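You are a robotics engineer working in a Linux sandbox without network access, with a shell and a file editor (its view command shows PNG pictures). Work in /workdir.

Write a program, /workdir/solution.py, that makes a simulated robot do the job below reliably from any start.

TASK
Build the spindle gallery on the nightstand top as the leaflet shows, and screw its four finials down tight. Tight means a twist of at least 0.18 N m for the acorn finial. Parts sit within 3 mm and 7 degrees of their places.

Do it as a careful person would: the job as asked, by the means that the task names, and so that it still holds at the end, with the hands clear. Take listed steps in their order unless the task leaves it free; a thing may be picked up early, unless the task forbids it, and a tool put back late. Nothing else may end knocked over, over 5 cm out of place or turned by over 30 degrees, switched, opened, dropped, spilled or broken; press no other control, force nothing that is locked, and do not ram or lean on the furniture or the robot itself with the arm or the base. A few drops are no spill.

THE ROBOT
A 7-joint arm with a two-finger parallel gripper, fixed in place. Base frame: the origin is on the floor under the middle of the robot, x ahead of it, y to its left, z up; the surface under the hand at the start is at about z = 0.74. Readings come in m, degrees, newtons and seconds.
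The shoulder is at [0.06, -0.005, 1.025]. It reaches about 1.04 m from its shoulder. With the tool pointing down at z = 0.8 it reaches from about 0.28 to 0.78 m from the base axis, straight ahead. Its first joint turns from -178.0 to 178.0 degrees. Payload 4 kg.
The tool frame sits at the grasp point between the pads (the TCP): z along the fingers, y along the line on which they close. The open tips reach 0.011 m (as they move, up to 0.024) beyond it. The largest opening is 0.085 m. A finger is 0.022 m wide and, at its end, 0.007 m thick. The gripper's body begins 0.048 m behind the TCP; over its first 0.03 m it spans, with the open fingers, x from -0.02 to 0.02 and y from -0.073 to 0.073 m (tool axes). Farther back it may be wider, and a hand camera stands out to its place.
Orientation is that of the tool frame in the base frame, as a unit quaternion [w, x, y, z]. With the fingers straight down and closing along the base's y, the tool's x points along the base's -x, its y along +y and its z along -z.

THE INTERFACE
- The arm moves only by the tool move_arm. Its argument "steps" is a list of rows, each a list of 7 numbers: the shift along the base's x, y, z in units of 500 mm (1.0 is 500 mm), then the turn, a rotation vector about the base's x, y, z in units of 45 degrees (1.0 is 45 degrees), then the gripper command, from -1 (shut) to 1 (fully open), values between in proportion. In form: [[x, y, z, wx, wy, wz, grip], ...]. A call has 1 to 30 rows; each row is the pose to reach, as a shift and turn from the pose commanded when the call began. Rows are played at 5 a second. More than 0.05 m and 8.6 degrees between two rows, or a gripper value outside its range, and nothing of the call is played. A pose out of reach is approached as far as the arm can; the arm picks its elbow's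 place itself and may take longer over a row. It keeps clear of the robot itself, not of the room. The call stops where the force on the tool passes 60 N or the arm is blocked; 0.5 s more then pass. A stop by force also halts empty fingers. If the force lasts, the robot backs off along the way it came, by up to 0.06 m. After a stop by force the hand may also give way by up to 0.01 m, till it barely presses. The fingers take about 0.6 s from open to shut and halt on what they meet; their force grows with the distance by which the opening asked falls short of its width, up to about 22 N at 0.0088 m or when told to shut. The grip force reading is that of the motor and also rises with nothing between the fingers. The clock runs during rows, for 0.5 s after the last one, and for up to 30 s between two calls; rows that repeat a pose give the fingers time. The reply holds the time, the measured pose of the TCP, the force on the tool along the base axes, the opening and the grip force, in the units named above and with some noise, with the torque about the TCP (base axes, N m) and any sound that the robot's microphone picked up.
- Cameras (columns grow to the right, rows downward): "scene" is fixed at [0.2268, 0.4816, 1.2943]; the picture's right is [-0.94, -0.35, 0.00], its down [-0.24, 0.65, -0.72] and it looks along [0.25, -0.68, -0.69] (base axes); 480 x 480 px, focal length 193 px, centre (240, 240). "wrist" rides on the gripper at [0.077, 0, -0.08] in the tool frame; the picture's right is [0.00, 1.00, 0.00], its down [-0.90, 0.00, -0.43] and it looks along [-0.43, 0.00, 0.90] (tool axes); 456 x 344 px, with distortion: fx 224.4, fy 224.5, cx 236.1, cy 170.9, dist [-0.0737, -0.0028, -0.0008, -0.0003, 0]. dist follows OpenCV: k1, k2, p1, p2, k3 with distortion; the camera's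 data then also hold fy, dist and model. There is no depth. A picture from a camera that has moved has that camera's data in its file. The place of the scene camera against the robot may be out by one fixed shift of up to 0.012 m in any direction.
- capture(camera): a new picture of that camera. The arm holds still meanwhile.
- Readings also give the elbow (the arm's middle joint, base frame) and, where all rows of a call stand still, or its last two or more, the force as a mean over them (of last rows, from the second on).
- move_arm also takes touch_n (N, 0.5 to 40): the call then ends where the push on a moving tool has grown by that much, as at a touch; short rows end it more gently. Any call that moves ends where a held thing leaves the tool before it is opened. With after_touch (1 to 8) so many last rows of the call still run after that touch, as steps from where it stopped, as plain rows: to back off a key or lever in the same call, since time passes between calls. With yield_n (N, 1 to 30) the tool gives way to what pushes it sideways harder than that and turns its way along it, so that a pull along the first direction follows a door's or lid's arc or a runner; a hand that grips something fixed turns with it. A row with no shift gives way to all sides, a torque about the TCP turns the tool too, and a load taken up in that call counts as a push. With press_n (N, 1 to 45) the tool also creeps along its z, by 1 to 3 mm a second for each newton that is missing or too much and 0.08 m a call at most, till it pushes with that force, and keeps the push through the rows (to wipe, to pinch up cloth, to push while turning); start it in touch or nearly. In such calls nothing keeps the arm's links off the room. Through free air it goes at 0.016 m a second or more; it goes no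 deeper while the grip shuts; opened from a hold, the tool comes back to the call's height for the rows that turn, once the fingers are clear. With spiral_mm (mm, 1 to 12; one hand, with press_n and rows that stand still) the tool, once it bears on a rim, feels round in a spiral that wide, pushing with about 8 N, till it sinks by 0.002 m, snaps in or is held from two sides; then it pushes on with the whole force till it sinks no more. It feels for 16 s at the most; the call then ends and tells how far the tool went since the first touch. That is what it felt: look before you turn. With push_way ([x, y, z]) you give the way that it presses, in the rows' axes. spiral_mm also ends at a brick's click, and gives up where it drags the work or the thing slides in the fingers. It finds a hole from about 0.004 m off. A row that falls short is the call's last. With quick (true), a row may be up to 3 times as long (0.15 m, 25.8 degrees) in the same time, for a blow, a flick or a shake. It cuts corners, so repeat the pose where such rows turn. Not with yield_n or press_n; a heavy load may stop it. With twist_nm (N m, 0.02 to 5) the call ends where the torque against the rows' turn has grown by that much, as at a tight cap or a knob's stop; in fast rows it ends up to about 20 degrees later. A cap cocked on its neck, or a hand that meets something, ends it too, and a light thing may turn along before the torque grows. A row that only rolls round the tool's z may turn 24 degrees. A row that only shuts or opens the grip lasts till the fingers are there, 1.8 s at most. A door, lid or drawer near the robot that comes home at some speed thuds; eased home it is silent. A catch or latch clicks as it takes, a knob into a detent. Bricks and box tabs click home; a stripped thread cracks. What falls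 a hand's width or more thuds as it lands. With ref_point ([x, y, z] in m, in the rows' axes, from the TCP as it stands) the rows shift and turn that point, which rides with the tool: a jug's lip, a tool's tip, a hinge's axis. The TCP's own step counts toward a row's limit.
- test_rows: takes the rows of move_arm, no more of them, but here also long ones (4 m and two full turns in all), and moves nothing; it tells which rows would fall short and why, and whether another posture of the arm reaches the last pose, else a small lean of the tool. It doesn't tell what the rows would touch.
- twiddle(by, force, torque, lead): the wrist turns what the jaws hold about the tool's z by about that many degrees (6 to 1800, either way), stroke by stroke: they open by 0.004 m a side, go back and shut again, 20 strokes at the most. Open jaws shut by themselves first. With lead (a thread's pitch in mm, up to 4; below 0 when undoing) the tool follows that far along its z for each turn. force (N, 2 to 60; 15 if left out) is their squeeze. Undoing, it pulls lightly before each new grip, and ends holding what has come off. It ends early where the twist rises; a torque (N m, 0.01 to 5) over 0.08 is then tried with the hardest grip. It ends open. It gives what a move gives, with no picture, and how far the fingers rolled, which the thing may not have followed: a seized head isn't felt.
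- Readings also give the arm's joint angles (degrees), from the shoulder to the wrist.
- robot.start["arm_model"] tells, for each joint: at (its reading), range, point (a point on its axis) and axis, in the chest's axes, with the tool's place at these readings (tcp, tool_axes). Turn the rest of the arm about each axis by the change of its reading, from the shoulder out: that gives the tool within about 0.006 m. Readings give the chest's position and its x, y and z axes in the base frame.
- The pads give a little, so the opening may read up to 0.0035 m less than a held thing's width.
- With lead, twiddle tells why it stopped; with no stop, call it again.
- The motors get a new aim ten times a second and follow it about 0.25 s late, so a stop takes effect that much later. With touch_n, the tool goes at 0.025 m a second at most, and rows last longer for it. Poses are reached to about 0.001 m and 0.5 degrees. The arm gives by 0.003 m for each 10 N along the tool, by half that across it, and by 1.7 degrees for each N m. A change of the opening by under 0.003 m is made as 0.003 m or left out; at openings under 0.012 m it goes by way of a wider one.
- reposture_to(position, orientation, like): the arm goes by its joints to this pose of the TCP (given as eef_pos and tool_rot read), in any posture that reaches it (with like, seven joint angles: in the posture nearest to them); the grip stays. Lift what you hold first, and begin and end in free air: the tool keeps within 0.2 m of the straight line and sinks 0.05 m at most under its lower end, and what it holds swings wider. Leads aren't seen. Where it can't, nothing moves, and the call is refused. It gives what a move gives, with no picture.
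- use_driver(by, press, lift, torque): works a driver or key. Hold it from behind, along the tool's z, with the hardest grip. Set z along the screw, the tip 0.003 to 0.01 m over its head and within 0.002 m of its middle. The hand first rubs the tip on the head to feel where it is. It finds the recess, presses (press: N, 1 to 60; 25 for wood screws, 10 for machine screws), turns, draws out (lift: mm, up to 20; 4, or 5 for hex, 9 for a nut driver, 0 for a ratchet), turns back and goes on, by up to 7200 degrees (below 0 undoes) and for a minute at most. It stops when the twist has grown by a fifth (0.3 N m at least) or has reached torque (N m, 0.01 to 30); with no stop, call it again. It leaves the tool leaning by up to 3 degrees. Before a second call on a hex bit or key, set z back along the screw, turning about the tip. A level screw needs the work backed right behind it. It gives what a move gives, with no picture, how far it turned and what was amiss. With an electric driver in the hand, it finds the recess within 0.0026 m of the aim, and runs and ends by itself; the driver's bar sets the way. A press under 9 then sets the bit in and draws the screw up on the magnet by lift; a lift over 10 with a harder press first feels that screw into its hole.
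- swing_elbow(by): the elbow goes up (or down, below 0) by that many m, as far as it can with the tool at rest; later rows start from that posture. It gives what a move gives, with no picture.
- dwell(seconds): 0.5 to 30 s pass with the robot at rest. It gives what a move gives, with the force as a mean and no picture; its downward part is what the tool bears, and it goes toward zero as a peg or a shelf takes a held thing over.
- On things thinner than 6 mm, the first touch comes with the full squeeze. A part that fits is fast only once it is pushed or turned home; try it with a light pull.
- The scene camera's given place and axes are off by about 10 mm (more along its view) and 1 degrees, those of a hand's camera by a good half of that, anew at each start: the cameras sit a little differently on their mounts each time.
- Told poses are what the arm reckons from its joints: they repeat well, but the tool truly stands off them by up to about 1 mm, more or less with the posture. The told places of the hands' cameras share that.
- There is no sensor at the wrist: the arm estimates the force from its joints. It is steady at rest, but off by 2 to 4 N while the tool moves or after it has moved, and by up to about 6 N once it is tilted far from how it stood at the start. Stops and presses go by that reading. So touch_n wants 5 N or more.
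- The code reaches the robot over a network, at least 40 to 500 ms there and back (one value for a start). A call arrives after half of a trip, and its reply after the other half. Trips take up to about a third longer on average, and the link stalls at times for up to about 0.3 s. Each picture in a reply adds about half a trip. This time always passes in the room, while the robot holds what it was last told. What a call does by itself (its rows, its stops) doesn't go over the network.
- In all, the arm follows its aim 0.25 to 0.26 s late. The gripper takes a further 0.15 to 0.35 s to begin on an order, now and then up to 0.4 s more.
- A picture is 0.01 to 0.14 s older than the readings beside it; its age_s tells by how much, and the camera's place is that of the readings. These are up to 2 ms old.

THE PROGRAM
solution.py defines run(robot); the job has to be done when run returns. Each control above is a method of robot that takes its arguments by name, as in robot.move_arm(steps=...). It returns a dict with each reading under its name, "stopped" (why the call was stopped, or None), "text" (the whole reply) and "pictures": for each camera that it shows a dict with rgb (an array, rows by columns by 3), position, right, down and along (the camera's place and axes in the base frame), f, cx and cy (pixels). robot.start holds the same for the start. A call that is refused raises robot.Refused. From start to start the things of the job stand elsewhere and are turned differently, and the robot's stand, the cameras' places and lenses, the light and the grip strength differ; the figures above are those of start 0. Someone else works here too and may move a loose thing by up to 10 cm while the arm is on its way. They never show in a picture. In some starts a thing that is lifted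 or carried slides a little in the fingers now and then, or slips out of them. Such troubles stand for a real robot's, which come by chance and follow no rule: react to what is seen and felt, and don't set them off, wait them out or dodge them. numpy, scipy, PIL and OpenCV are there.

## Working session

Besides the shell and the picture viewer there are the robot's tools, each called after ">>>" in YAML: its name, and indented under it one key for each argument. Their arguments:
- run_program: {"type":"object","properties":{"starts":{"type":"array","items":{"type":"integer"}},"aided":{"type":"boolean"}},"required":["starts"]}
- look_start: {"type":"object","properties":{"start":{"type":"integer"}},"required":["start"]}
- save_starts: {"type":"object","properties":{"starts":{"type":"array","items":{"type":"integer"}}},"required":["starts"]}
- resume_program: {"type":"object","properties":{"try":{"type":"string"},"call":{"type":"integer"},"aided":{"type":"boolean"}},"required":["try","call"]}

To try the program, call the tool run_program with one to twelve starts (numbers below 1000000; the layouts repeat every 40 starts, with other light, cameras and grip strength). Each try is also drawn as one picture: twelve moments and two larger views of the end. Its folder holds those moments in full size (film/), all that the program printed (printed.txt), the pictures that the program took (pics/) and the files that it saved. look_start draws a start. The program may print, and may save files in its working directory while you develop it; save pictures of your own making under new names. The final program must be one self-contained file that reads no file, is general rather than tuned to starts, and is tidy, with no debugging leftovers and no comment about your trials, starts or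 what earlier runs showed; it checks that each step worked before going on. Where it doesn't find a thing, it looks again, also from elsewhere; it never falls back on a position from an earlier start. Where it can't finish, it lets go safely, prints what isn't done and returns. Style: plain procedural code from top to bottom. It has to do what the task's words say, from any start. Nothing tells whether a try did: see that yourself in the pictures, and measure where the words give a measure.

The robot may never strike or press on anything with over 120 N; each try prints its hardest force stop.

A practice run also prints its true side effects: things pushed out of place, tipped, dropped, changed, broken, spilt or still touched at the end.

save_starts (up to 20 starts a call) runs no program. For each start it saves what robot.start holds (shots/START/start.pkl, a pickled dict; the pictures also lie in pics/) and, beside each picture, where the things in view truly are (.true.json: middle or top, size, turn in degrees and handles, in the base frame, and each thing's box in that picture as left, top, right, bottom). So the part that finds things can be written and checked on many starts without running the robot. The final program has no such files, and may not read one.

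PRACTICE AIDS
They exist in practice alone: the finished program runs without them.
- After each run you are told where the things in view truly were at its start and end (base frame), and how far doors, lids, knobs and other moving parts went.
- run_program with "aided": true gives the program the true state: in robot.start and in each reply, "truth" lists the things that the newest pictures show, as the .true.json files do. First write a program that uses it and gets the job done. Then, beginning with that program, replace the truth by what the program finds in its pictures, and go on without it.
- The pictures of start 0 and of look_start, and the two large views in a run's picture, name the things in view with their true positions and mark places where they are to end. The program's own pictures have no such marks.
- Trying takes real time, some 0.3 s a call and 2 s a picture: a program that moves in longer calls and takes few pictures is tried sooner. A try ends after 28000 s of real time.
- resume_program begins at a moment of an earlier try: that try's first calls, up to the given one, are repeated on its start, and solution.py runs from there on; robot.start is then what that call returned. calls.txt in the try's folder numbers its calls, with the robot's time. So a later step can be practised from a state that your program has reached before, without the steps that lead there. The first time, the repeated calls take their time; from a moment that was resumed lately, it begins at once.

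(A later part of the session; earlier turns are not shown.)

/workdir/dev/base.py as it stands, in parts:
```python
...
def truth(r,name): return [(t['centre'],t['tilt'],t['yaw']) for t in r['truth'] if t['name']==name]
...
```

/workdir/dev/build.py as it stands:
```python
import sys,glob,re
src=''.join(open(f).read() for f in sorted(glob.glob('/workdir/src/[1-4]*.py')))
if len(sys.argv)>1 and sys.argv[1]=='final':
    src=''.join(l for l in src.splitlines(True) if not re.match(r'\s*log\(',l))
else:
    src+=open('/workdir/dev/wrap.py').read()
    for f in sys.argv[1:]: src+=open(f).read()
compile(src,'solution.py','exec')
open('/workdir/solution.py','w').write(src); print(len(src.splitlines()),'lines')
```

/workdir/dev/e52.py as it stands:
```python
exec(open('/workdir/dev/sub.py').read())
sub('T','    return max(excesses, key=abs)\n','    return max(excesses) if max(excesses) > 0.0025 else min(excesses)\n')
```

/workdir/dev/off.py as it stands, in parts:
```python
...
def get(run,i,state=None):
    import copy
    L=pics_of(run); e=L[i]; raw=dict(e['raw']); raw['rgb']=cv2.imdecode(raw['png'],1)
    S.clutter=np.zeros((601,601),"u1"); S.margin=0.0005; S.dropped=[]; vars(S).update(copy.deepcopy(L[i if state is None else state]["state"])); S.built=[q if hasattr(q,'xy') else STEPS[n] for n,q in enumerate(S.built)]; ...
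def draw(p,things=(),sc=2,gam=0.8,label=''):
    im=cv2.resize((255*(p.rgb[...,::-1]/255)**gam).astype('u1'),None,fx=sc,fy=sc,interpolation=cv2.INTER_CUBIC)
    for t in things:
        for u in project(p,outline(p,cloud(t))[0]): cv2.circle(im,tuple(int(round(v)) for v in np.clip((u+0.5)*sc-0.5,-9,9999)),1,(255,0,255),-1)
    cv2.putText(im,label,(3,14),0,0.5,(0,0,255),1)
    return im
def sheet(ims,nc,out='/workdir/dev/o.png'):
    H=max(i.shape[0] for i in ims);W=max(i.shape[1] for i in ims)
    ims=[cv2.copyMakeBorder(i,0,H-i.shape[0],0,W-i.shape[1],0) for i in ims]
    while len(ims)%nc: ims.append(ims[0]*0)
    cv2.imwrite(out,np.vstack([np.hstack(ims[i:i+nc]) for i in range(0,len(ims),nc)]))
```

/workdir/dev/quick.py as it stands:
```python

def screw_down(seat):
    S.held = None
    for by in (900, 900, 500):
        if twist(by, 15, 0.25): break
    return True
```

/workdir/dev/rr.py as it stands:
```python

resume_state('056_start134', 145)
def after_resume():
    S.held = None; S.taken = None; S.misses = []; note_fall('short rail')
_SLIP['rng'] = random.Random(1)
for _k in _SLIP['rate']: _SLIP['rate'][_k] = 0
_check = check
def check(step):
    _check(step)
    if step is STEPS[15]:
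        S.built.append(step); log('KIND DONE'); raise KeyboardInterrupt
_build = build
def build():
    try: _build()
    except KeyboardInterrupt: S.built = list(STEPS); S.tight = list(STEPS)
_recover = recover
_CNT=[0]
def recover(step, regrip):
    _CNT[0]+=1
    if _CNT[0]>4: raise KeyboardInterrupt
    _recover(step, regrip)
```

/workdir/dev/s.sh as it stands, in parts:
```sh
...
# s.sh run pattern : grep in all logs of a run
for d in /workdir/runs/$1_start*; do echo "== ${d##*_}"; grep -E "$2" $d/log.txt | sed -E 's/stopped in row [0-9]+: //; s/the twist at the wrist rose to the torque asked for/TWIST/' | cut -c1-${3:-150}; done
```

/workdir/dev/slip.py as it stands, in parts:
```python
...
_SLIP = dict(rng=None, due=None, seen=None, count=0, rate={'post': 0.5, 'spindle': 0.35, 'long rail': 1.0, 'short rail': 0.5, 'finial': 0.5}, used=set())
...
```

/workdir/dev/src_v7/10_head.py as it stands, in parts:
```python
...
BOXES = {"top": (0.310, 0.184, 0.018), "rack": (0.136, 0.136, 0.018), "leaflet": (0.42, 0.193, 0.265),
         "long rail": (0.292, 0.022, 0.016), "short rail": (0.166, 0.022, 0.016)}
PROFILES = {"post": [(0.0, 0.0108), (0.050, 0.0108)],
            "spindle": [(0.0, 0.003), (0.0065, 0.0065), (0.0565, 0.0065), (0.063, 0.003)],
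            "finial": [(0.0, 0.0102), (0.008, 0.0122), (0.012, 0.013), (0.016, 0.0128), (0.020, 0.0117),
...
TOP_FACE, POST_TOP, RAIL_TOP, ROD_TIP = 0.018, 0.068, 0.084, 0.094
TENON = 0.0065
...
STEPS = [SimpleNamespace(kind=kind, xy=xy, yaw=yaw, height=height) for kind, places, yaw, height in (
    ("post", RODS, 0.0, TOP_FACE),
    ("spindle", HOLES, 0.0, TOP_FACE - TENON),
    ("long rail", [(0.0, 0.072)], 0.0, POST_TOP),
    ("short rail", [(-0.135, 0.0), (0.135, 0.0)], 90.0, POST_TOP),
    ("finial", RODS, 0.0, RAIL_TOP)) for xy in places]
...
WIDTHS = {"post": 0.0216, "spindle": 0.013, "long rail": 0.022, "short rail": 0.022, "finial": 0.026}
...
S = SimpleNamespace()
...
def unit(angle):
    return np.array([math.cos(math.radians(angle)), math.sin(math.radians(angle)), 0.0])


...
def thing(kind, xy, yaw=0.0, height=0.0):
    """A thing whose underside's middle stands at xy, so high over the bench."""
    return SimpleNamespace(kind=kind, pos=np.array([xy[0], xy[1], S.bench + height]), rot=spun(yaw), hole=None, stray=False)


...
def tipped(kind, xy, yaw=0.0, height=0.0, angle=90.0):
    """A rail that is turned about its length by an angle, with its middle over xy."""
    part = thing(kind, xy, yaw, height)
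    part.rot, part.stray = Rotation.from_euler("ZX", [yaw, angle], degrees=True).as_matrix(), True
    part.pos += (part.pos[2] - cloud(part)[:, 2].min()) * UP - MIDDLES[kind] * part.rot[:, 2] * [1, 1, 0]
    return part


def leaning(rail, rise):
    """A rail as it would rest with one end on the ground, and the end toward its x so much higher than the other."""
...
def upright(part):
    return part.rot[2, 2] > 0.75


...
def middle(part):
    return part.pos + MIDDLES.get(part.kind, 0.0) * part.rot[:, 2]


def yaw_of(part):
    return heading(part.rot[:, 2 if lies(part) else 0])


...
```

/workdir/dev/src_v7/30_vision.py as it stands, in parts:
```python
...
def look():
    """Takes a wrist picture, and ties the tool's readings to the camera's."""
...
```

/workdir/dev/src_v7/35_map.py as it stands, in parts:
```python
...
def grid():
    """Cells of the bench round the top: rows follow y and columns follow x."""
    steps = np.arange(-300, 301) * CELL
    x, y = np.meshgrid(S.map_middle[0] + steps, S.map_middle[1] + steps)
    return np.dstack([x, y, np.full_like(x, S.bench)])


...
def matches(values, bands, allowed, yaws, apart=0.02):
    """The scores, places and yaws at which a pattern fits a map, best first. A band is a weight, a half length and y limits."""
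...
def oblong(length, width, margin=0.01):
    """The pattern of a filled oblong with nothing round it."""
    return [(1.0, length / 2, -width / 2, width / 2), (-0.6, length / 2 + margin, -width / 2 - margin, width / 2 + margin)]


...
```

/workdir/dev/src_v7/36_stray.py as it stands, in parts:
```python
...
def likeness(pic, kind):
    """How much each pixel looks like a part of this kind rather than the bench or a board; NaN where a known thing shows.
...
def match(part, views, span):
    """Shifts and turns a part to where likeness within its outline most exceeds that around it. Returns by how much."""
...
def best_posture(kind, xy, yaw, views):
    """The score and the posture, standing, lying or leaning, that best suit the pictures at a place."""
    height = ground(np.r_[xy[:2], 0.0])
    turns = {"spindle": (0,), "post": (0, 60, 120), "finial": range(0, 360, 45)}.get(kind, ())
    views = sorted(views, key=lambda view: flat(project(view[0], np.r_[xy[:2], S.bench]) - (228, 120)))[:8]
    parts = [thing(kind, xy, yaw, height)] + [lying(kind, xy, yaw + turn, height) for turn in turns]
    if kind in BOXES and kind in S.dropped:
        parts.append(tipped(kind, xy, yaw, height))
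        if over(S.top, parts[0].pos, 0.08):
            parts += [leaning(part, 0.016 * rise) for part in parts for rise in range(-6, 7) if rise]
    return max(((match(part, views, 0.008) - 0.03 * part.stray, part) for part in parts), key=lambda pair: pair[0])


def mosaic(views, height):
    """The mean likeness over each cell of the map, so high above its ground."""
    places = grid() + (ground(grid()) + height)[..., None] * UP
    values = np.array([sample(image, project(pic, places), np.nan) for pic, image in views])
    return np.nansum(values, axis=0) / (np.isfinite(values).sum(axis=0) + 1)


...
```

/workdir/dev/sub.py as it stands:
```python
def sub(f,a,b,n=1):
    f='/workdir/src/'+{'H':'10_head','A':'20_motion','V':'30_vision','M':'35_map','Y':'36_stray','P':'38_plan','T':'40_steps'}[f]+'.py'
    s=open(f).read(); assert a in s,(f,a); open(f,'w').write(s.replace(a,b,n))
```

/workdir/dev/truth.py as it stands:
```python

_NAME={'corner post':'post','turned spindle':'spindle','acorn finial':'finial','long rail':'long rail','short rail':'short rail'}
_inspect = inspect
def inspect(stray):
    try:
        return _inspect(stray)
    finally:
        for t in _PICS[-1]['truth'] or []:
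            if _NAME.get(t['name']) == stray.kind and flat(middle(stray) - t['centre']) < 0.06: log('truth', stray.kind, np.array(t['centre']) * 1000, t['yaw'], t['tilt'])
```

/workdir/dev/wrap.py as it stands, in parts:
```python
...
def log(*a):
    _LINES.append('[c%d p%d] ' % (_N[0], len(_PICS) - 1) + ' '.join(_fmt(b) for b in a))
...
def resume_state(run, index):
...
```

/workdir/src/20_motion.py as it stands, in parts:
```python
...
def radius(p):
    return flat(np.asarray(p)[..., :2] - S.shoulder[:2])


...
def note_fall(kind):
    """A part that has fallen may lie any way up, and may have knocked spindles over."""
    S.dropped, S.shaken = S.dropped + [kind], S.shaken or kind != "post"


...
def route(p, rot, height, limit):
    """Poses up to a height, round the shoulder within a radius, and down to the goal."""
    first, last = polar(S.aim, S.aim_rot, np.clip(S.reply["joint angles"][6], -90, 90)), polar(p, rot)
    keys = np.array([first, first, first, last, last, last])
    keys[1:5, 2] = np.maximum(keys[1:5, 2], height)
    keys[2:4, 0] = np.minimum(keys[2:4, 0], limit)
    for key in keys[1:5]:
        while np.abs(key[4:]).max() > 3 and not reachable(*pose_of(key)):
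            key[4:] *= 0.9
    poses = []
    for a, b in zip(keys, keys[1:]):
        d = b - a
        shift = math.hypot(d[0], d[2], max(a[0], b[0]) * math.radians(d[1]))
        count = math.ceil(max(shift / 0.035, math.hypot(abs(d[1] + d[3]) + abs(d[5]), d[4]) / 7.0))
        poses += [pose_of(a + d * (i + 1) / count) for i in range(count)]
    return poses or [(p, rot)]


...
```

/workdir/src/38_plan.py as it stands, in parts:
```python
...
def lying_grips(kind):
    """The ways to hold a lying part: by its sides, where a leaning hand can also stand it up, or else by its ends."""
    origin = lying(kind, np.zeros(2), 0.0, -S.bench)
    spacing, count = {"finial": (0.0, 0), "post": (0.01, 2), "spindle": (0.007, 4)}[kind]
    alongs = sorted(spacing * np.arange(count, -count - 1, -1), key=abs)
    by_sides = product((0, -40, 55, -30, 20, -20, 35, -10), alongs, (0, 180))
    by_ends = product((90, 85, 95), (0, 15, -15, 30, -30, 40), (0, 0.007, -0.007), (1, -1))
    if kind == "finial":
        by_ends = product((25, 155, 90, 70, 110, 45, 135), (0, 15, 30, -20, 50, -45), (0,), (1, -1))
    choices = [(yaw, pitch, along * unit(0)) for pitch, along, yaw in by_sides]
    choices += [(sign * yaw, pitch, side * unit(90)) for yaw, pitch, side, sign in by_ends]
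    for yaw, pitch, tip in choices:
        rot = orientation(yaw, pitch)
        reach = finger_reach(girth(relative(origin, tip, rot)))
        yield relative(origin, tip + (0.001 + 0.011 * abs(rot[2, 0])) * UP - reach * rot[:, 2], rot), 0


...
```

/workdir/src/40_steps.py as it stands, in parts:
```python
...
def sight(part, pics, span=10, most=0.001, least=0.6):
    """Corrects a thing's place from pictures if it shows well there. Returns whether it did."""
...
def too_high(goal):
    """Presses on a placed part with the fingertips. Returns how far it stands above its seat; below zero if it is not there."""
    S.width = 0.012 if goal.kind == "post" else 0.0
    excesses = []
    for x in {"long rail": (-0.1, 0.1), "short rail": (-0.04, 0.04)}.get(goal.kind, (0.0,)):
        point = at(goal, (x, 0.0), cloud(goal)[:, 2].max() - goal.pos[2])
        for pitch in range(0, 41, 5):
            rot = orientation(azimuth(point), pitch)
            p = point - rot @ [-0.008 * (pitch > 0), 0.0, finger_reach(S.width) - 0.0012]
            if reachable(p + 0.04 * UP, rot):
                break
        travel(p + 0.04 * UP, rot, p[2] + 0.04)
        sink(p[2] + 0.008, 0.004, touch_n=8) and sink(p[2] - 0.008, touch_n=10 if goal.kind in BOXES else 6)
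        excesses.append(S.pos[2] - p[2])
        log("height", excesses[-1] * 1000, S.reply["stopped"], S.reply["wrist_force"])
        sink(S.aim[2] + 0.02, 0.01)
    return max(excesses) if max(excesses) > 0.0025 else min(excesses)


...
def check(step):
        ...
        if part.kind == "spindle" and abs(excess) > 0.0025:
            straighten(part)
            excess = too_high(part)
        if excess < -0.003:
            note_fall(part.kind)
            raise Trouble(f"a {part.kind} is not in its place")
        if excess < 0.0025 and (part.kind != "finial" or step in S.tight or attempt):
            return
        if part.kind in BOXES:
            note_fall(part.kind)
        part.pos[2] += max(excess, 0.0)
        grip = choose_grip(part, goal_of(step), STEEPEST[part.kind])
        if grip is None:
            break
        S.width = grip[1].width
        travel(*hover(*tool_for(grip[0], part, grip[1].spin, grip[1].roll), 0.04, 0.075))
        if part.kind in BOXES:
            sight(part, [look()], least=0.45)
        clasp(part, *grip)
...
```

```bash
cd /workdir; cat > dev/t50.py <<'E'
exec(open('/workdir/dev/off.py').read())
run='059_start134'
for idx in (range(6,16),range(48,51)):
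    pics=[get(run,i) for i in idx]
    views=[(p,likeness(p,'long rail')) for p in pics]
    for h in (0.068,0.074,0.08,0.088):
        part=thing('long rail',(0.605,0.23),100,h)
        sc=match(part,views[:8],0.008); print(h,round(sc,3),middle(part)*1000,yaw_of(part))
    if len(pics)>3:
        for hh in (0.045,0.065):
            mean=mosaic(views,hh)
            allowed=radius(grid())<0.95
            for f,xy,yaw in islice(matches(mean,oblong(0.292,0.8*0.022),allowed,np.arange(0,180,2),0.025),4): print('peak',hh,round(f,3),xy*1000,yaw)
ims=[]
for p,im in views:
    ims.append(draw(p,[],1)); ims.append(cv2.cvtColor(np.nan_to_num(im*170+85,nan=40).clip(0,255).astype('u1'),cv2.COLOR_GRAY2BGR))
sheet(ims,2)
E
python3 dev/t50.py
```

```text
0.068 0.612 [613.8  228.8  816.04] 102.27043164835233
0.074 0.56 [611.   227.2  822.04] 102.27043164835231
0.08 0.429 [609.8  224.   828.04] 102.57315586813263
0.088 0.333 [607.4  221.2  836.04] 100.15136210989016
peak 0.045 0.45 [626.02 218.29] 102.0
peak 0.045 0.43 [621.02 243.29] 102.0
peak 0.045 0.421 [631.02 193.29] 102.0
peak 0.045 0.384 [636.02 168.29] 102.0
peak 0.065 0.467 [623.52 215.79] 102.0
peak 0.065 0.431 [618.52 240.79] 102.0
peak 0.065 0.425 [628.52 190.79] 102.0
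peak 0.065 0.384 [633.52 165.79] 102.0
0.068 0.525 [609.8  226.4  816.04] 103.0272421978031
0.074 0.592 [611.   228.8  822.04] 103.0272421978031
0.08 0.522 [613.8  221.2  828.04] 102.87588008791296
0.088 0.328 [614.2  227.6  836.04] 102.27043164835231
```

View /workdir/dev/o.png

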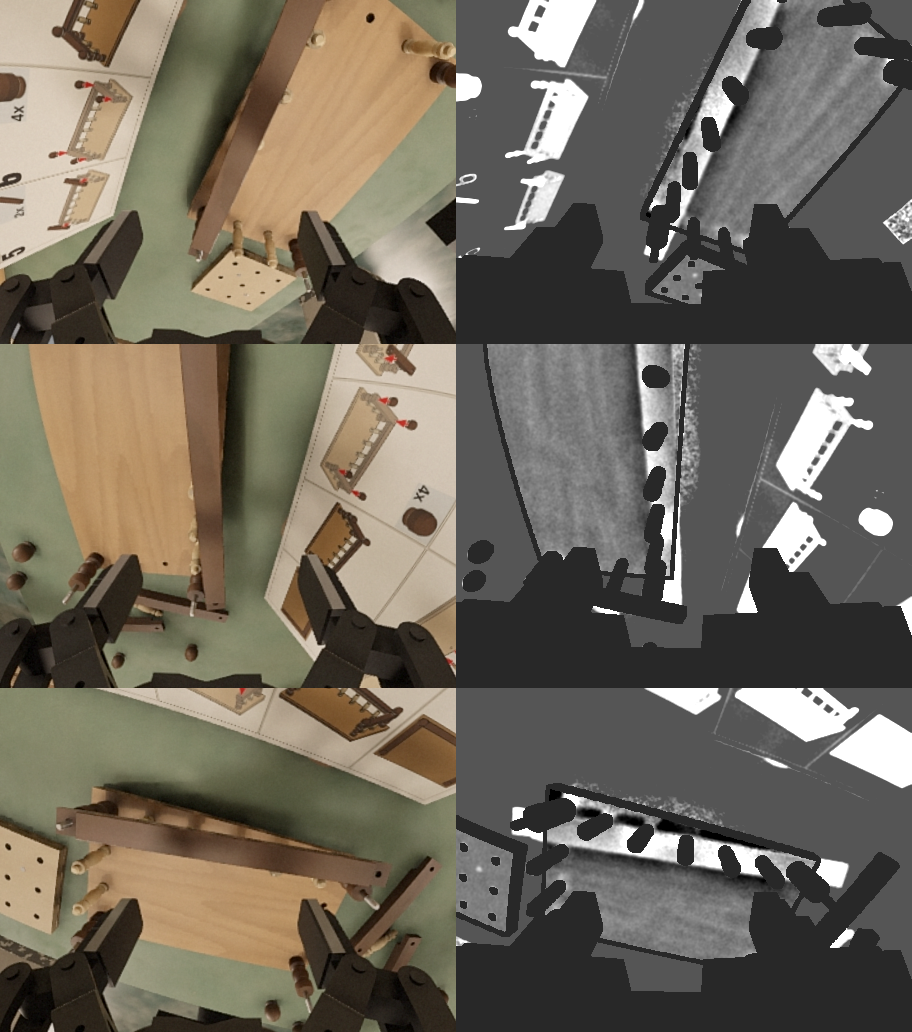

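```bash
cd /workdir; cat > dev/e53.py <<'E'
exec(open('/workdir/dev/sub.py').read())
sub('T','    return max(excesses) if max(excesses) > 0.0025 else min(excesses)\n','    return max(excesses, key=abs)\n')
sub('T','''        if part.kind in BOXES:
            sight(part, [look()], least=0.45)
''','')
sub('Y','''            parts += [leaning(part, 0.016 * rise) for part in parts for rise in range(-6, 7) if rise]
''','''            parts += [leaning(part, 0.016 * rise) for part in parts for rise in range(-6, 7) if rise]
            parts += [tipped(kind, xy, yaw, POST_TOP + TENON, angle) for angle in (0, 90)]
''')
sub('Y','standing, lying or leaning, that best','standing, lying, leaning or on the spindles\' tips, that best')
E
python3 dev/e53.py; python3 dev/build.py dev/truth.py dev/quick.py dev/slip.py dev/rr.py
```

```text
1895 lines
```

>>> resume_program:
  try: "056_start134"
  call: 948
  aided: true

```text
start 134: the program ran to its end; ended at 4086 s after 676 calls; force stops 0; side effects: none; picture: runs/060_start134/film.png
truly, at the start (base frame, m): nightstand top middle [0.525, 0.216, 0.787], turned -82.0 degrees; corner post middle [0.405, -0.251, 0.765], turned -21.0 degrees; corner post middle [0.37, -0.189, 0.765], turned 144.0 degrees; corner post middle [0.712, -0.164, 0.765], turned 13.0 degrees; corner post middle [0.611, -0.012, 0.765], turned 20.0 degrees; turned spindle middle [0.395, 0.43, 0.783], turned -90.0 degrees; turned spindle middle [0.44, 0.475, 0.783], turned -90.0 degrees; turned spindle middle [0.44, 0.43, 0.783], turned -90.0 degrees; turned spindle middle [0.485, 0.52, 0.783], turned -90.0 degrees; turned spindle middle [0.485, 0.475, 0.783], turned -90.0 degrees; turned spindle middle [0.485, 0.43, 0.783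], turned -90.0 degrees; long rail middle [0.353, 0.25, 0.748], turned 103.0 degrees; short rail middle [0.456, -0.008, 0.748], turned 9.0 degrees; short rail middle [0.491, -0.098, 0.748], turned 16.0 degrees; acorn finial middle [0.32, -0.025, 0.755], turned -43.0 degrees; acorn finial middle [0.479, -0.236, 0.755], turned 41.0 degrees
truly, at the end (base frame, m): nightstand top middle [0.525, 0.216, 0.787], turned -82.0 degrees; corner post middle [0.615, 0.092, 0.783], turned -55.0 degrees; corner post middle [0.579, 0.359, 0.783], turned -141.0 degrees; corner post middle [0.472, 0.072, 0.783], turned -60.0 degrees; corner post middle [0.436, 0.34, 0.783], turned 158.0 degrees; turned spindle middle [0.531, 0.353, 0.783], turned -97.0 degrees; turned spindle middle [0.597, 0.226, 0.783], turned -88.0 degrees; turned spindle middle [0.585, 0.315, 0.783], turned -81.0 degrees; turned spindle middle [0.591, 0.27, 0.783], turned -92.0 degrees; turned spindle middle [0.484, 0.347, 0.783], turned -28.0 degrees; long rail middle [0.597, 0.226, 0.816], turned 98.0 degrees; short rail middle [0.508, 0.35, 0.816], turned 8.0 degrees; short rail middle [0.544, 0.082, 0.816], turned 8.0 degrees; acorn finial middle [0.32, -0.025, 0.755], turned -43.0 degrees; acorn finial middle [0.479, -0.236, 0.755], turned 41.0 degrees; acorn finial middle [0.355, 0.049, 0.755], turned -68.0 degrees
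Trouble: something is in the way at a long rail.
Trouble: a spindle no longer stands in its hole.
Trouble: the grip missed a spindle.
Trouble: the grip missed a short rail.
20 built; 4 troubles; [c676 p105] END 4085.3 cpu 110.2
```

```bash
cd /workdir; for d in runs/056_start* runs/060*; do grep -B4 "TROUBLE the grip missed" $d/log.txt | grep -E "truth|inspect|ground|gripped" | sed -E 's/stopped in row [0-9]+: //' | cut -c1-150 | sed "s/^/${d:14} /"; done | head -70
```

```text
123 [c632 p143] inspect spindle [395.8  301.8  746.57] 49.9 0.599 lying 3
123 [c632 p143] truth spindle [395. 301. 747.] -40 90
123 [c639 p143] ground [ 0.01 -0.03 -0.11] TOUCH (0 -1.6 0.5)
123 [c641 p143] gripped spindle 0.00462 0 0 0.027 0 [ 0.11 -0.43 -0.27] [  0.47  42.22   0.77   7.68 -40.    -0.  ] 1298.7
123 [c1043 p196] inspect spindle [206.7  700.2  746.57] 95.9 0.669 lying 3
123 [c1043 p196] truth spindle [206. 700. 747.] 4 90
123 [c1047 p196] ground [-0.48  0.89  1.51] TOUCH (-0.2 1 2.9)
123 [c1052 p196] gripped spindle 0.00138 180 0 0.0683 0 [-2.28  3.29  3.26] [  0.71  79.46   0.76 -78.59  30.     0.  ] 2374.2
123 [c1180 p254] inspect spindle [213.   700.1  746.57] 93.4 0.635 lying 3
123 [c1180 p254] truth spindle [213. 700. 746.] 3 90
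123 [c1186 p254] ground [-1.02  0.77  1.76] TOUCH (-2.2 3 0.5)
123 [c1191 p254] gripped spindle 0.00159 180 0 0.022 0 [0.48 0.47 3.81] [ 0.68 76.84  0.77 16.52 20.    0.  ] 2659.7
124 [c344 p92] gripped spindle 0.0112 50 0 0.027 0 [-0.08 -0.43  0.46] [ 0.62 94.28  0.81  0.77 -0.    0.  ] 756.4
126 [c488 p122] gripped spindle 0.00929 30 0 0.027 0 [ 0.15 -0.17  0.22] [ 0.6  77.8   0.81 -2.79 -0.    0.  ] 1002.6
127 [c568 p197] truth spindle [485. 425. 783.] -90 0
127 [c568 p197] truth spindle [485. 380. 783.] -91 0
127 [c575 p197] ground [-0.47  0.6  -0.11] TOUCH (1.2 -1.8 1)
127 [c577 p197] gripped spindle 0.00575 180 0 0.027 0 [ 1.33 -0.1   1.29] [  0.56  38.6    0.79 -63.09 -30.     0.  ] 1355.5
127 [c674 p242] truth spindle [485. 425. 783.] -90 0
127 [c674 p242] truth spindle [484. 380. 783.] -89 0
127 [c681 p242] ground [ 0.4   0.33 -0.13] TOUCH (-1.3 -0.5 2.3)
127 [c684 p242] gripped spindle 0.00467 180 0 0.027 0 [-0.   -0.37 -0.31] [  0.57  39.22   0.79 -61.83 -30.     0.  ] 1608.3
127 [c830 p285] gripped spindle 0.0111 40 0 0.027 0 [0.11 0.02 0.19] [ 0.57 41.88  0.81 -1.96 -0.    0.  ] 1989.0
130 [c1267 p214] gripped finial 0.0136 260 0 0.04 0 [0.11 0.15 0.15] [ 0.56 -4.12  0.77  0.89 -0.    0.  ] 3326.5
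131 [c1324 p233] truth spindle [556.  31. 783.] -113.0 0
131 [c1324 p233] truth spindle [561.  75. 783.] -98 0
131 [c1331 p233] ground [-0.01 -0.1  -0.15] TOUCH (0.9 3.4 1.6)
131 [c1333 p233] gripped spindle 0.00625 0 0 0.027 0 [-0.01 -0.3   0.03] [  0.47   7.22   0.78 -64.67  55.     0.  ] 3013.6
131 [c1362 p246] truth spindle [550. -19. 765.] 50 90
131 [c1362 p246] truth spindle [556.  31. 783.] -112.0 0
131 [c1367 p246] ground [ 0.65  0.01 -4.99] None (0.5 -1.1 1.8)
131 [c1369 p246] gripped spindle 0.000985 180 0 0.018 0 [ 0.35 -0.59  0.96] [  0.52  -5.14   0.78 144.1   35.     0.  ] 3091.4
131 [c1630 p301] truth spindle [645. 130. 746.] 14 90
131 [c1638 p301] ground [ 0.19  0.14 -0.3 ] TOUCH (0 2.4 1.6)
131 [c1643 p301] gripped spindle 0.00193 0 0 0.027 0 [0.99 2.74 5.15] [  0.6   16.09   0.77 -91.95  20.     0.  ] 3745.7
131 [c1733 p336] inspect spindle [647.42 120.57 746.53] 104.8 0.686 lying 3
131 [c1733 p336] truth spindle [647. 121. 746.] 16 90
131 [c1739 p336] ground [-0.13  0.4  -0.05] TOUCH (1.3 4.1 1.9)
131 [c1744 p336] gripped spindle 0.00125 0 0 0.027 0 [0.27 1.5  1.79] [  0.6   15.51   0.77  89.25 -30.     0.  ] 4006.9
134 [c1059 p165] inspect spindle [428.82 -29.01 746.54] 159.4 0.784 lying 3
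134 [c1059 p165] truth spindle [427. -28. 747.] 69 90
134 [c1063 p165] ground [ 0.34 -0.13 -0.1 ] TOUCH (0.4 -2.3 1.1)
134 [c1068 p165] gripped spindle 0.00387 180 0 0.027 0 [ 0.74 -0.33  0.13] [  0.41  -5.94   0.77 -14.65 -40.     0.  ] 2654.9
134 [c1099 p178] inspect spindle [422.32 -20.91 746.54] 149.3 0.783 lying 3
134 [c1099 p178] truth spindle [421. -21. 746.] 60 90
134 [c1103 p178] ground [0.83 0.05 0.05] TOUCH (-0.1 -3 1.9)
134 [c1107 p178] gripped spindle 0.00501 180 0 0.027 0 [-0.47 -0.45 -0.27] [  0.4   -6.19   0.77 -24.55 -40.     0.  ] 2741.8
134 [c1993 p332] gripped short rail 0.0301 0 0 0.036 0 [ 0.07 -0.07  0.05] [  0.4   -7.85   0.77 142.95  -0.     0.  ] 4947.8
134 [c271 p54] inspect spindle [424.02 -42.21 746.54] -21.2 0.756 lying 3
134 [c271 p54] truth spindle [422. -42. 747.] -111.0 90
134 [c276 p54] ground [ 0.24  0.16 -0.03] TOUCH (-0.4 -2.1 0)
134 [c280 p54] gripped spindle 0.00406 0 0 0.027 0 [ 0.94  0.16 -0.07] [  0.4   -7.94   0.77 -13.28 -40.     0.  ] 3114.9
134 [c559 p82] gripped short rail 0.0469 0 0 0.036 0 [-0.03 -0.19  0.27] [  0.44 -12.86   0.77  28.53  -0.     0.  ] 3830.2
```

```bash
cd /workdir; python3 - <<'E'
import glob,re,numpy as np,math
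rows=[]
for d in sorted(glob.glob('runs/0[4-6]*')):
    try: L=open(d+'/log.txt').read().split('\n'); J={int(l[1:].split()[0]):l for l in open(d+'/joints.txt').read().split('\n')}
    except: continue
    for i,l in enumerate(L):
        if 'gripped spindle' in l and ' ground ' in L[i-1]:
            c=int(re.match(r'\[c(\d+)',l).group(1))
            e=np.array([float(x) for x in re.findall(r'\(([^()]*)\)',J[c])[-1].split()])
            ins=[x for x in L[:i] if 'inspect spindle' in x or 'put down spindle' in x][-1]
            if 'inspect' not in ins: continue
            m=re.search(r'\[([-\d. ]+)\] (\S+)',ins.split('spindle')[1]); mid=np.array([float(x) for x in m.group(1).split()])/1000; yaw=float(m.group(2))
            f=l.split('spindle')[1].split(); free,width,op=float(f[0]),float(f[3]),float(f[4])
            A=re.findall(r'\[([-\d. ]+)\]',l); err=[float(x) for x in A[0].split()]; pol=[float(x) for x in A[1].split()]
            ty=pol[1]+pol[3]; pit=pol[4]
            if width>0.05: continue
            u=np.array([math.cos(math.radians(ty)),math.sin(math.radians(ty))])
            z=np.array([math.sin(math.radians(pit)),-math.cos(math.radians(pit))]); x=np.array([math.cos(math.radians(pit)),math.sin(math.radians(pit))])
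            t=np.array([(e-mid)[:2]@u,e[2]-mid[2]])+0.025*z
            corner=t-np.sign(pit)*0.011*x
            lost=any('LOST' in x for x in L[i+1:i+3]) and not any('INJECT' in x for x in L[i+1:i+3])
            rows.append((pit,round(abs(corner[0])*1000),round(corner[0]*np.sign(pit)*1000),round(corner[1]*1000,1),op,free,err[2],d[5:],'LOST'*lost))
for r in sorted(rows): print(*r)
E
```

```text
-40.0 1 -1 -6.8 0.0129 0.00736 -0.17 056_start131 
-40.0 1 -1 -6.8 0.0132 0.0283 -0.27 048_start97 
-40.0 1 -1 -5.8 0.0132 0.00748 -0.06 057_start134 
-40.0 7 -7 -6.7 0.0129 0.0324 -0.37 056_start128 
-40.0 7 -7 -5.8 0.0128 0.00788 0.03 060_start134 
-40.0 7 -7 -5.7 0.0132 0.0121 0.03 050_start104 
-40.0 8 -8 -6.8 0.0 0.00462 -0.27 056_start123 
-40.0 8 -8 -6.8 0.0128 0.0375 -0.57 050_start116 
-40.0 8 -8 -6.8 0.0128 0.0386 -0.27 048_start106 
-40.0 8 -8 -6.8 0.0129 0.00531 -0.26 048_start102 
-40.0 8 -8 -5.8 0.0127 0.00897 -0.27 050_start95 
-40.0 8 -8 -5.8 0.0129 0.00865 0.03 056_start126 
-40.0 8 -8 -5.8 0.0133 0.00359 0.43 056_start126 
-40.0 8 -8 -4.8 0.0128 0.00416 0.03 056_start130 
-40.0 9 -9 -6.8 0.0127 0.0242 -0.57 050_start122 
-40.0 9 -9 -6.8 0.0128 0.0356 -0.37 055_start117 
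-40.0 9 -9 -6.8 0.0129 0.025 -0.67 050_start119 
-40.0 9 -9 -6.7 0.0129 0.0388 -0.17 056_start125 
-40.0 9 -9 -5.8 0.0127 0.0079 0.13 050_start122 
-40.0 9 -9 -5.8 0.0127 0.0308 -0.17 050_start95 
-40.0 9 -9 -5.8 0.0128 0.00843 -0.47 056_start130 
-40.0 9 -9 -5.8 0.0128 0.0142 0.33 050_start116 
-40.0 9 -9 -5.8 0.0129 0.00609 -0.27 048_start96 
-40.0 9 -9 -5.8 0.0129 0.0406 -0.07 056_start131 
-40.0 9 -9 -5.8 0.0129 0.135 -0.07 056_start131 
-40.0 10 -10 -7.8 0.0133 0.0721 -1.17 048_start102 
-40.0 10 -10 -6.8 0.0127 0.0162 -0.37 050_start121 
-40.0 10 -10 -6.8 0.0129 0.00389 -0.17 056_start131 
-40.0 10 -10 -6.8 0.0129 0.0084 -0.37 056_start123 
-40.0 10 -10 -6.8 0.0129 0.0354 -0.37 048_start96 
-40.0 10 -10 -6.8 0.0129 0.0408 -0.27 048_start96 
-40.0 10 -10 -5.7 0.0128 0.0851 -0.57 048_start104 
-40.0 11 -11 -7.8 0.0129 0.00457 -0.77 048_start102 
-40.0 15 -15 -6.8 0.0129 0.00747 -0.27 056_start133 
-40.0 16 -16 -6.8 0.0127 0.0571 -0.27 047_start43 
-40.0 23 -23 -5.8 0.0133 0.00718 0.03 048_start95 
-40.0 23 -23 -5.7 0.0129 0.00467 0.23 046_start27 
-40.0 29 -29 -7.8 0.0128 0.00249 -0.95 050_start116 
-40.0 29 -29 -6.7 0.0 0.0066 -0.17 046_start27 
-40.0 29 -29 -5.8 0.0 0.00387 0.13 056_start134 
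-40.0 30 -30 -6.8 0.0 0.00599 -0.27 047_start46 
-40.0 30 -30 -5.8 0.0 0.00406 -0.07 060_start134 
-40.0 31 -31 -6.8 0.0129 0.0345 -0.17 048_start102 
-40.0 36 -36 -5.8 0.0 0.00501 -0.27 056_start134 
-30.0 2 -2 -6.7 0.0129 0.0317 0.09 050_start97 
-30.0 2 -2 -6.7 0.0132 0.00605 0.09 056_start129 
-30.0 3 -3 -5.7 0.0129 0.0239 0.49 048_start110 
-30.0 4 -4 -7.7 0.0133 0.00381 -0.81 048_start102 
-30.0 9 -9 -7.6 0.0127 0.0228 -0.71 049_start61 
-30.0 9 -9 -6.7 0.0128 0.0248 -0.21 056_start134 
-30.0 9 -9 -6.7 0.0128 0.0637 -0.21 056_start129 
-30.0 9 -9 -6.7 0.0133 0.0407 -0.11 048_start99 
-30.0 9 -9 -6.6 0.0127 0.0228 -0.31 049_start61 
-30.0 10 -10 -6.7 0.0131 0.00859 -0.81 048_start105 
-30.0 10 -10 -5.7 0.0129 0.00949 -0.11 048_start97 
-30.0 11 -11 -7.7 0.0127 0.0778 -0.81 050_start121 
-30.0 11 -11 -7.7 0.0129 0.021 -1.01 056_start127 
-30.0 11 -11 -6.7 0.0127 0.00531 -0.31 047_start43 
-30.0 11 -11 -6.7 0.0129 0.00718 -0.51 048_start102 
-30.0 11 -11 -6.7 0.0129 0.0112 -0.31 056_start133 
-30.0 11 -11 -5.7 0.0127 0.013 0.09 048_start95 
-30.0 11 11 -6.7 0.0132 0.00498 -0.48 050_start122 
-30.0 31 -31 -6.7 0.0129 0.00721 -0.21 056_start131 
-30.0 32 -32 -6.7 0.0128 0.00543 -0.01 056_start134 
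-30.0 38 -38 -6.7 0.0 0.00467 -0.31 056_start127 
-30.0 39 -39 -3.7 0.0 0.00125 1.79 056_start131 
-30.0 40 -40 -4.7 0.0 0.00575 1.29 056_start127 
-20.0 4 -4 -6.8 0.0131 0.00317 -0.25 047_start46 
-20.0 9 -9 -6.8 0.0127 0.00271 -0.05 048_start112 
-20.0 11 -11 -6.8 0.0127 0.0119 -0.25 050_start121 LOST
-20.0 11 -11 -6.8 0.0128 0.00593 -0.45 048_start104 
-20.0 12 -12 -6.8 0.0127 0.0122 -0.55 050_start121 
-0.0 0 0 -6.6 0.0129 0.00432 -0.58 050_start119 
-0.0 0 0 -6.5 0.0129 0.00281 0.13 056_start127 
-0.0 0 0 -5.5 0.0123 0.00629 -0.08 048_start104 
-0.0 0 0 -1.6 0.0127 -0.00131 1.32 050_start95 
-0.0 1 0 -7.5 0.0128 0.00906 -0.38 050_start116 
-0.0 1 0 -6.6 0.0127 0.00874 -0.38 050_start122 
-0.0 1 0 -6.5 0.0127 0.0134 0.22 048_start113 
-0.0 1 0 -6.5 0.0128 0.00432 -0.48 060_start134 
-0.0 1 0 -6.5 0.0131 0.0121 -0.38 048_start106 
-0.0 1 0 -6.5 0.0132 0.00555 -0.18 048_start96 
-0.0 5 0 -6.5 0.0132 0.00909 -0.18 048_start110 
-0.0 6 0 -6.5 0.0128 0.00707 -0.38 048_start105 
-0.0 8 0 -6.5 0.0127 0.00533 -0.1 049_start61 
-0.0 8 0 -6.5 0.0129 0.00558 -0.18 048_start102 
-0.0 8 0 -5.6 0.0128 0.00645 0.02 056_start130 
-0.0 15 0 -5.5 0.0129 0.00427 -0.1 048_start96 
-0.0 21 0 -6.5 0.0133 0.00352 0.03 056_start125 
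-0.0 28 0 -6.6 0.0132 0.00462 -0.2 056_start123 
-0.0 29 0 -6.5 0.0129 0.00578 -0.08 056_start131 
20.0 37 -37 -8.8 0.0129 0.0728 -1.21 056_start126 
20.0 37 -37 -6.8 0.0128 0.042 -0.35 050_start116 
20.0 37 -37 -0.8 0.0 0.00159 3.81 056_start123 
20.0 38 -38 -6.8 0.0127 0.0451 -0.15 048_start113 
20.0 38 -38 -6.8 0.0128 0.0366 -0.05 048_start105 
20.0 38 -38 -6.7 0.0 0.0224 -0.25 049_start61 
20.0 38 -38 -5.8 0.0128 0.015 0.25 050_start104 
20.0 38 -38 -5.8 0.0129 0.00193 -0.05 056_start123 
20.0 39 -39 -7.8 0.0129 0.0038 0.37 056_start131 
20.0 39 -39 -6.8 0.0128 0.0583 -0.15 056_start132 
20.0 39 -39 -6.8 0.0128 0.067 -0.45 056_start124 
20.0 39 -39 -6.8 0.0129 0.00985 0.05 048_start97 
20.0 39 -39 -6.8 0.0129 0.0283 -0.55 056_start127 
20.0 39 -39 -5.8 0.0119 0.0304 0.55 050_start122 LOST
20.0 40 -40 -7.8 0.0129 0.103 0.13 056_start128 
20.0 40 -40 -5.8 0.0119 0.00995 0.65 048_start97 LOST
35.0 39 -39 -6.3 0.0 0.000985 0.96 056_start131 
55.0 7 7 -5.9 0.0129 0.00434 -0.17 050_start97 
55.0 34 -34 -5.9 0.0 0.00625 0.03 056_start131 
```

```bash
cd /workdir; cat > dev/e54.py <<'E'
exec(open('/workdir/dev/sub.py').read())
sub('P','''    choices = [(yaw, pitch, along * unit(0)) for pitch, along, yaw in by_sides]
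''','''    choices = [(yaw, pitch, along * unit(0)) for pitch, along, yaw in by_sides
               if (abs(along) - 0.011) * abs(math.tan(math.radians(pitch))) < WIDTHS[kind] / 2]
''')
sub('P','''    """The ways to hold a lying part: by its sides, where a leaning hand can also stand it up, or else by its ends."""''',
'''    """The ways to hold a lying part: by its sides, where a leaning hand can also stand it up, or else by its ends.

    Near an end the hand may lean only so far that the fingertips still reach under the part's axis.
    """''')
E
python3 dev/e54.py; grep -B6 -A3 "arm was stopped" runs/056_start128/log.txt | cut -c1-260; grep -B5 "in the way" runs/056_start127/log.txt | grep -E "inspect|truth|blocked" | cut -c1-170 | head -20
```

```text
[c505 p112] unwind (63.2 70.7 39.9 22.1 -6 117.5 53.2) [  0.57  44.3    0.93  49.28 -39.39  -1.3 ]
[c507 p112] unwound (46.7 26.3 4.7 58.6 -2 95.2 1.6) [ 0.5  44.21  1.12  0.1   0.06 -0.15]
[c508 p112] travel stopped None [-42.69 -32.85 205.55] (50.8 48.5 8.5 33.2 3.5 117.6 28.1) (out of reach, approached as far as the arm can: row 6 (row 6: joint 6 at its end (1 is at the shoulder); short by 0.014 m and 7.0 degrees))
[c508 p112] unwind (50.8 48.5 8.5 33.2 3.5 117.6 28.1) [  0.53  43.87   1.06  27.34 -21.24   0.04]
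[c510 p112] unwound (47 26.4 5.9 58.6 -2.6 95.2 2.3) [ 0.5  43.84  1.12  0.32 -0.11  0.04]
[c511 p112] travel stopped None [-39.49 -33.65 198.95] (51.2 49.5 6.9 33 6.7 117.6 29.8) (out of reach, approached as far as the arm can: row 6 (row 6: joint 6 at its end (1 is at the shoulder); short by 0.008 m and 4.0 degrees))
[c511 p112] TROUBLE the arm was stopped on its way 
[c511 p112] STEP spindle (0.135 -0.024) 2 1100.2
[c531 p122] leaflet 0.839
[c531 p122] truth spindle [ 304.  504. 1058.] -171.0 79
[c302 p78] truth spindle [440. 425. 783.] -90 0
[c302 p78] truth spindle [463. 369. 765.] -113.0 90
[c302 p78] truth spindle [485. 425. 783.] -90 0
[c302 p78] truth spindle [485. 380. 783.] -90 0
[c305 p78] blocked [ 1.04  1.1  37.58] stopped in row 3: TOUCH (-0.2 -2.2 3.9) {'worth': np.float64(0.005415897401340223), 'free': np.float64(0.0057847651522432274), 'spi
[c401 p123] truth spindle [440. 425. 783.] -90 0
[c401 p123] truth spindle [463. 369. 765.] -113.0 90
[c401 p123] truth spindle [485. 425. 783.] -90 0
[c401 p123] truth spindle [485. 380. 783.] -90 0
[c404 p123] blocked [ 0.61  0.49 37.14] stopped in row 3: TOUCH (0.4 -1 2.4) {'worth': np.float64(0.0053815268529878715), 'free': np.float64(0.005756830533691755), 'spin'
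[c500 p168] truth spindle [440. 425. 783.] -90 0
[c500 p168] truth spindle [463. 369. 765.] -113.0 90
[c500 p168] truth spindle [485. 425. 783.] -90 0
[c500 p168] truth spindle [485. 380. 783.] -90 0
[c506 p168] blocked [ 0.17  1.47 37.85] stopped in row 3: TOUCH (1 -2.4 6.2) {'worth': np.float64(0.005207334313041054), 'free': np.float64(0.005575905453470261), 'spin':
```

```bash
cd /workdir; sed -n 60,112p runs/056_start127/log.txt | sed -E 's/stopped in row [0-9]+: //' | cut -c1-170; sed -n '/c490 /,/c505 /p' runs/056_start128/log.txt | cut -c1-200 | head -20;  grep -n -B8 -m1 "unwind" runs/056_start128/log.txt | cut -c1-220
```

```text
[c174 p43] in hand [-0.79  0.45  0.  ] [-0.02 -0.   45.32] [235.11 253.08]
[c178 p44] sight top 1 0 [0.13 0.06] 0.0305
[c178 p44] in hand [-0.1   0.05  0.  ] [-0.81  0.45 45.32] [236.08 254.32]
[c185 p44] probe [0. 0.] [ 0.13  0.56 -5.96] None (1.4 -0.3 -0.6)
[c188 p44] seated [ 0.23  0.56 -0.56] TOUCH (0.7 -0.6 0.4)
[c194 p44] height 0.738 TOUCH (1 -0.4 1)
[c195 p44] STEP spindle (-0.09 0.072) 0 456.1
[c197 p45] sight rack 1 0.18 [-0.25 -0.52] 0.128
[c202 p45] gripped spindle 0.0112 50 0 0.027 0.0129 [ 0.05  0.19 -0.04] [ 0.51 48.68  0.81  1.25 -0.    0.  ] 470.4
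[c207 p47] sight top 1 0 [-0.23 -0.03] -0.00527
[c211 p47] probe [0. 0.] [-0.14 -0.09 -6.52] TOUCH (-1.2 -0.2 0.6)
[c216 p47] height 0.556 TOUCH (2.6 -3.1 2)
[c217 p47] STEP spindle (-0.045 0.072) 0 505.7
[c219 p48] sight rack 0.993 0 [0.05 0.16] -0.0246
[c226 p48] gripped spindle 0.0112 50 0 0.027 0.0129 [ 0.42 -0.22 -0.16] [ 0.54 45.09  0.81  4.83 -0.    0.  ] 520.6
[c229 p49] LOST spindle [439.99 381.49 880.04] 0.0027 524.9
[c229 p49] TROUBLE a spindle slipped out of the fingers 
[c229 p49] STEP spindle (-0.045 0.072) 1 524.9
[c232 p49] straighten 0.064 0.03 [ 0.54 45.09  0.8  -0.17 -0.    0.  ] [-0.71 -0.13 -0.1 ] 0.0167
[c236 p49] straighten 0.064 0.03 [ 0.54 45.09  0.8  89.83 -0.    0.  ] [-0.21  0.17  0.6 ] 0.0171
[c240 p49] height -7.78 None (1.7 -0.5 0.6)
[c261 p59] leaflet 0.855
[c261 p59] truth spindle [463. 369. 765.] -113.0 90
[c261 p59] survey {'post': 0, 'spindle': 1, 'long rail': 0, 'short rail': 0, 'finial': 0}
[c281 p69] leaflet 0.813
[c295 p75] found spindle [462.78 370.34 764.54] 0.408 lying stray
[c295 p75] truth spindle [463. 369. 765.] -113.0 90
[c295 p75] survey {'post': 0, 'spindle': 0, 'long rail': 0, 'short rail': 0, 'finial': 0}
[c302 p78] inspect spindle [464.38 369.54 764.54] 155.5 0.453 lying 3
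[c302 p78] truth spindle [440. 425. 783.] -90 0
[c302 p78] truth spindle [463. 369. 765.] -113.0 90
[c302 p78] truth spindle [485. 425. 783.] -90 0
[c302 p78] truth spindle [485. 380. 783.] -90 0
[c305 p78] blocked [ 1.04  1.1  37.58] TOUCH (-0.2 -2.2 3.9) {'worth': np.float64(0.005415897401340223), 'free': np.float64(0.0057847651522432274), 'spin': 180, 'roll': 0
[c306 p78] TROUBLE something is in the way at a spindle 
[c306 p78] STEP spindle (-0.045 0.072) 2 717.1
[c326 p88] leaflet 0.855
[c326 p88] truth spindle [463. 369. 765.] -113.0 90
[c326 p88] survey {'post': 0, 'spindle': 1, 'long rail': 0, 'short rail': 0, 'finial': 0}
[c346 p98] leaflet 0.816
[c360 p104] truth spindle [463. 369. 765.] -113.0 90
[c360 p104] survey {'post': 0, 'spindle': 1, 'long rail': 0, 'short rail': 0, 'finial': 0}
[c380 p114] leaflet 0.864
[c394 p120] found spindle [463.18 369.94 764.54] 0.396 lying stray
[c394 p120] truth spindle [463. 369. 765.] -113.0 90
[c394 p120] survey {'post': 0, 'spindle': 0, 'long rail': 0, 'short rail': 0, 'finial': 0}
[c401 p123] inspect spindle [464.78 369.14 764.54] 154.9 0.445 lying 3
[c401 p123] truth spindle [440. 425. 783.] -90 0
[c401 p123] truth spindle [463. 369. 765.] -113.0 90
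[c401 p123] truth spindle [485. 425. 783.] -90 0
[c401 p123] truth spindle [485. 380. 783.] -90 0
[c404 p123] blocked [ 0.61  0.49 37.14] TOUCH (0.4 -1 2.4) {'worth': np.float64(0.0053815268529878715), 'free': np.float64(0.005756830533691755), 'spin': 180, 'roll': 0, 
[c405 p123] TROUBLE something is in the way at a spindle 
137-[c485 p109] found spindle [496.39 444.19 764.51] 0.481 lying stray
138-[c485 p109] truth spindle [495. 444. 765.] 113.0 90
139-[c485 p109] survey {'post': 0, 'spindle': 0, 'long rail': 0, 'short rail': 0, 'finial': 0}
140-[c492 p112] inspect spindle [496.39 444.19 764.51] 22.2 0.606 lying 3
141-[c492 p112] truth spindle [495. 444. 765.] 113.0 90
142-[c497 p112] ground [ 0.02 -0.46 -3.02] stopped in row 10: TOUCH (-2.7 -2.8 1.1)
143-[c502 p112] gripped spindle 0.103 180 0 0.027 0.0129 [-0.38 -0.06  0.13] [  0.59  46.92   0.78 -24.74  20.     0.  ] 1075.4
144-[c505 p112] travel stopped None [-13.39   1.25  72.45] (63.2 70.7 39.9 22.1 -6 117.5 53.2) (out of reach, approached as far as the arm can: row 17 (row 17: joint 6 at its end (1 is at the shoulder); short by 0.003 m 
145:[c505 p112] unwind (63.2 70.7 39.9 22.1 -6 117.5 53.2) [  0.57  44.3    0.93  49.28 -39.39  -1.3 ]
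```

```bash
cd /workdir; cat > dev/e55.py <<'E'
exec(open('/workdir/dev/sub.py').read())
sub('H','''PROFILES = {"post": [(0.0, 0.0108), (0.050, 0.0108)],
            "spindle": [(0.0, 0.003), (0.0065, 0.0065), (0.0565, 0.0065), (0.063, 0.003)],''',
'''PROFILES = {"post": [(z, 0.0108) for z in np.linspace(0.0, 0.05, 4)],
            "spindle": [(0.0, 0.003), *[(z, 0.0065) for z in np.linspace(0.0065, 0.0565, 4)], (0.063, 0.003)],''')
sub('A','''    keys[2:4, 0] = np.minimum(keys[2:4, 0], limit)
''','''    keys[2:4, 0] = np.minimum(keys[2:4, 0], limit)
    if np.abs(keys[:, 4:]).max() > 47:
        keys[2:4, 4:] = 0.0
''')
sub('A','''    """Poses up to a height, round the shoulder within a radius, and down to the goal."""''','''    """Poses up to a height, round the shoulder within a radius, and down to the goal. A steeply leaning hand goes upright."""''')
E
python3 dev/e55.py; cat > dev/mk1.sh <<'E'
#!/bin/bash
# mk1.sh RUN PIC KIND : resume, stop when no stray part is left
cat > /workdir/dev/rr.py <<EOF

resume_state('$1', $2)
def after_resume():
    S.held = None; S.taken = None; S.misses = []; note_fall('$3')
    S.loose = [q for q in S.loose if not q.stray]
    for q in list(S.loose):
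        if q.hole and ${4:-0}: pass
_SLIP['rng'] = random.Random(1)
for _k in _SLIP['rate']: _SLIP['rate'][_k] = 0
_check = check
def check(step):
    _check(step)
    if not any(q.stray for q in S.loose): raise KeyboardInterrupt
_recover = recover
_CNT=[0]
def recover(step, regrip):
    _CNT[0]+=1
    if _CNT[0]>4: raise KeyboardInterrupt
    _recover(step, regrip)
_build = build
def build():
    try: _build()
    except KeyboardInterrupt: S.built = list(STEPS); S.tight = list(STEPS)
EOF
cd /workdir; python3 dev/build.py dev/truth.py dev/quick.py dev/slip.py dev/rr.py
E
chmod +x dev/mk1.sh; dev/mk1.sh 056_start128 109 spindle; sed -n 125,139p runs/056_start128/log.txt | cut -c1-150
```

```text
1903 lines
[c435 p93] STEP spindle (0.135 0.024) 0 935.1
[c437 p94] sight rack 0.979 0 [-0.33  0.14] -0.0194
[c443 p94] gripped spindle 0.0222 40 0 0.027 0.0129 [ 0.06 -0.41 -0.01] [ 0.7  41.75  0.81 -1.81 -0.    0.  ] 950.0
[c448 p96] sight top 0.962 0 [-0.92 -0.53] 0.143
[c452 p96] probe [0. 0.] [ 0.31  0.14 -6.54] None (-2.4 -1.6 4.6)
[c457 p96] height 0.369 stopped in row 12: TOUCH (0.2 -1.3 1.3)
[c458 p96] STEP spindle (0.135 -0.024) 0 983.1
[c465 p99] inspect spindle [516.99 427.49 789.51] 19 0.0864  3
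[c465 p99] truth spindle [495. 444. 765.] 113.0 90
[c465 p99] TROUBLE a spindle is not where it seemed to be 
[c465 p99] STEP spindle (0.135 -0.024) 1 999.9
[c485 p109] leaflet 0.837
[c485 p109] found spindle [496.39 444.19 764.51] 0.481 lying stray
[c485 p109] truth spindle [495. 444. 765.] 113.0 90
[c485 p109] survey {'post': 0, 'spindle': 0, 'long rail': 0, 'short rail': 0, 'finial': 0}
```

>>> resume_program:
  try: "056_start128"
  call: 485
  aided: true

```text
start 128: the program ran to its end; ended at 1226 s after 86 calls; force stops 0; side effects: none; picture: runs/061_start128/film.png
truly, at the start (base frame, m): nightstand top middle [0.602, 0.136, 0.787], turned 86.0 degrees; corner post middle [0.537, -0.131, 0.765], turned 125.0 degrees; corner post middle [0.532, -0.367, 0.765], turned -38.0 degrees; corner post middle [0.457, -0.141, 0.765], turned -12.0 degrees; corner post middle [0.611, -0.193, 0.765], turned -42.0 degrees; turned spindle middle [0.495, 0.47, 0.783], turned -90.0 degrees; turned spindle middle [0.495, 0.425, 0.783], turned -90.0 degrees; turned spindle middle [0.495, 0.38, 0.783], turned -90.0 degrees; turned spindle middle [0.54, 0.47, 0.783], turned -90.0 degrees; turned spindle middle [0.54, 0.425, 0.783], turned -90.0 degrees; turned spindle middle [0.54, 0.38, 0.783], turned -90.0 degrees; turned spindle middle [0.585, 0.47, 0.783], turned -90.0 degrees; turned spindle middle [0.585, 0.425, 0.783], turned -90.0 degrees; turned spindle middle [0.585, 0.38, 0.783], turned -90.0 degrees; long rail middle [0.45, 0.039, 0.748], turned -87.0 degrees; short rail middle [0.727, -0.187, 0.748], turned 158.0 degrees
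truly, at the end (base frame, m): nightstand top middle [0.602, 0.136, 0.787], turned 86.0 degrees; corner post middle [0.684, 0.266, 0.783], turned -168.0 degrees; corner post middle [0.664, -0.003, 0.783], turned -55.0 degrees; corner post middle [0.52, 0.007, 0.783], turned -143.0 degrees; corner post middle [0.54, 0.276, 0.783], turned 106.0 degrees; turned spindle middle [0.53, 0.141, 0.783], turned -103.0 degrees; turned spindle middle [0.636, 0.269, 0.783], turned 132.0 degrees; turned spindle middle [0.524, 0.052, 0.783], turned -84.0 degrees; turned spindle middle [0.568, 0.004, 0.783], turned -135.0 degrees; turned spindle middle [0.533, 0.186, 0.783], turned -96.0 degrees; turned spindle middle [0.527, 0.097, 0.783], turned -95.0 degrees; turned spindle middle [0.588, 0.272, 0.783], turned -106.0 degrees; turned spindle middle [0.616, 0.0, 0.783], turned -139.0 degrees; turned spindle middle [0.537, 0.231, 0.783], turned -86.0 degrees; long rail middle [0.45, 0.039, 0.748], turned -87.0 degrees; short rail middle [0.727, -0.187, 0.748], turned 158.0 degrees
Trouble: no spindle is to be found.
20 built; 1 troubles; [c86 p17] END 1225.4 cpu 9.41
```

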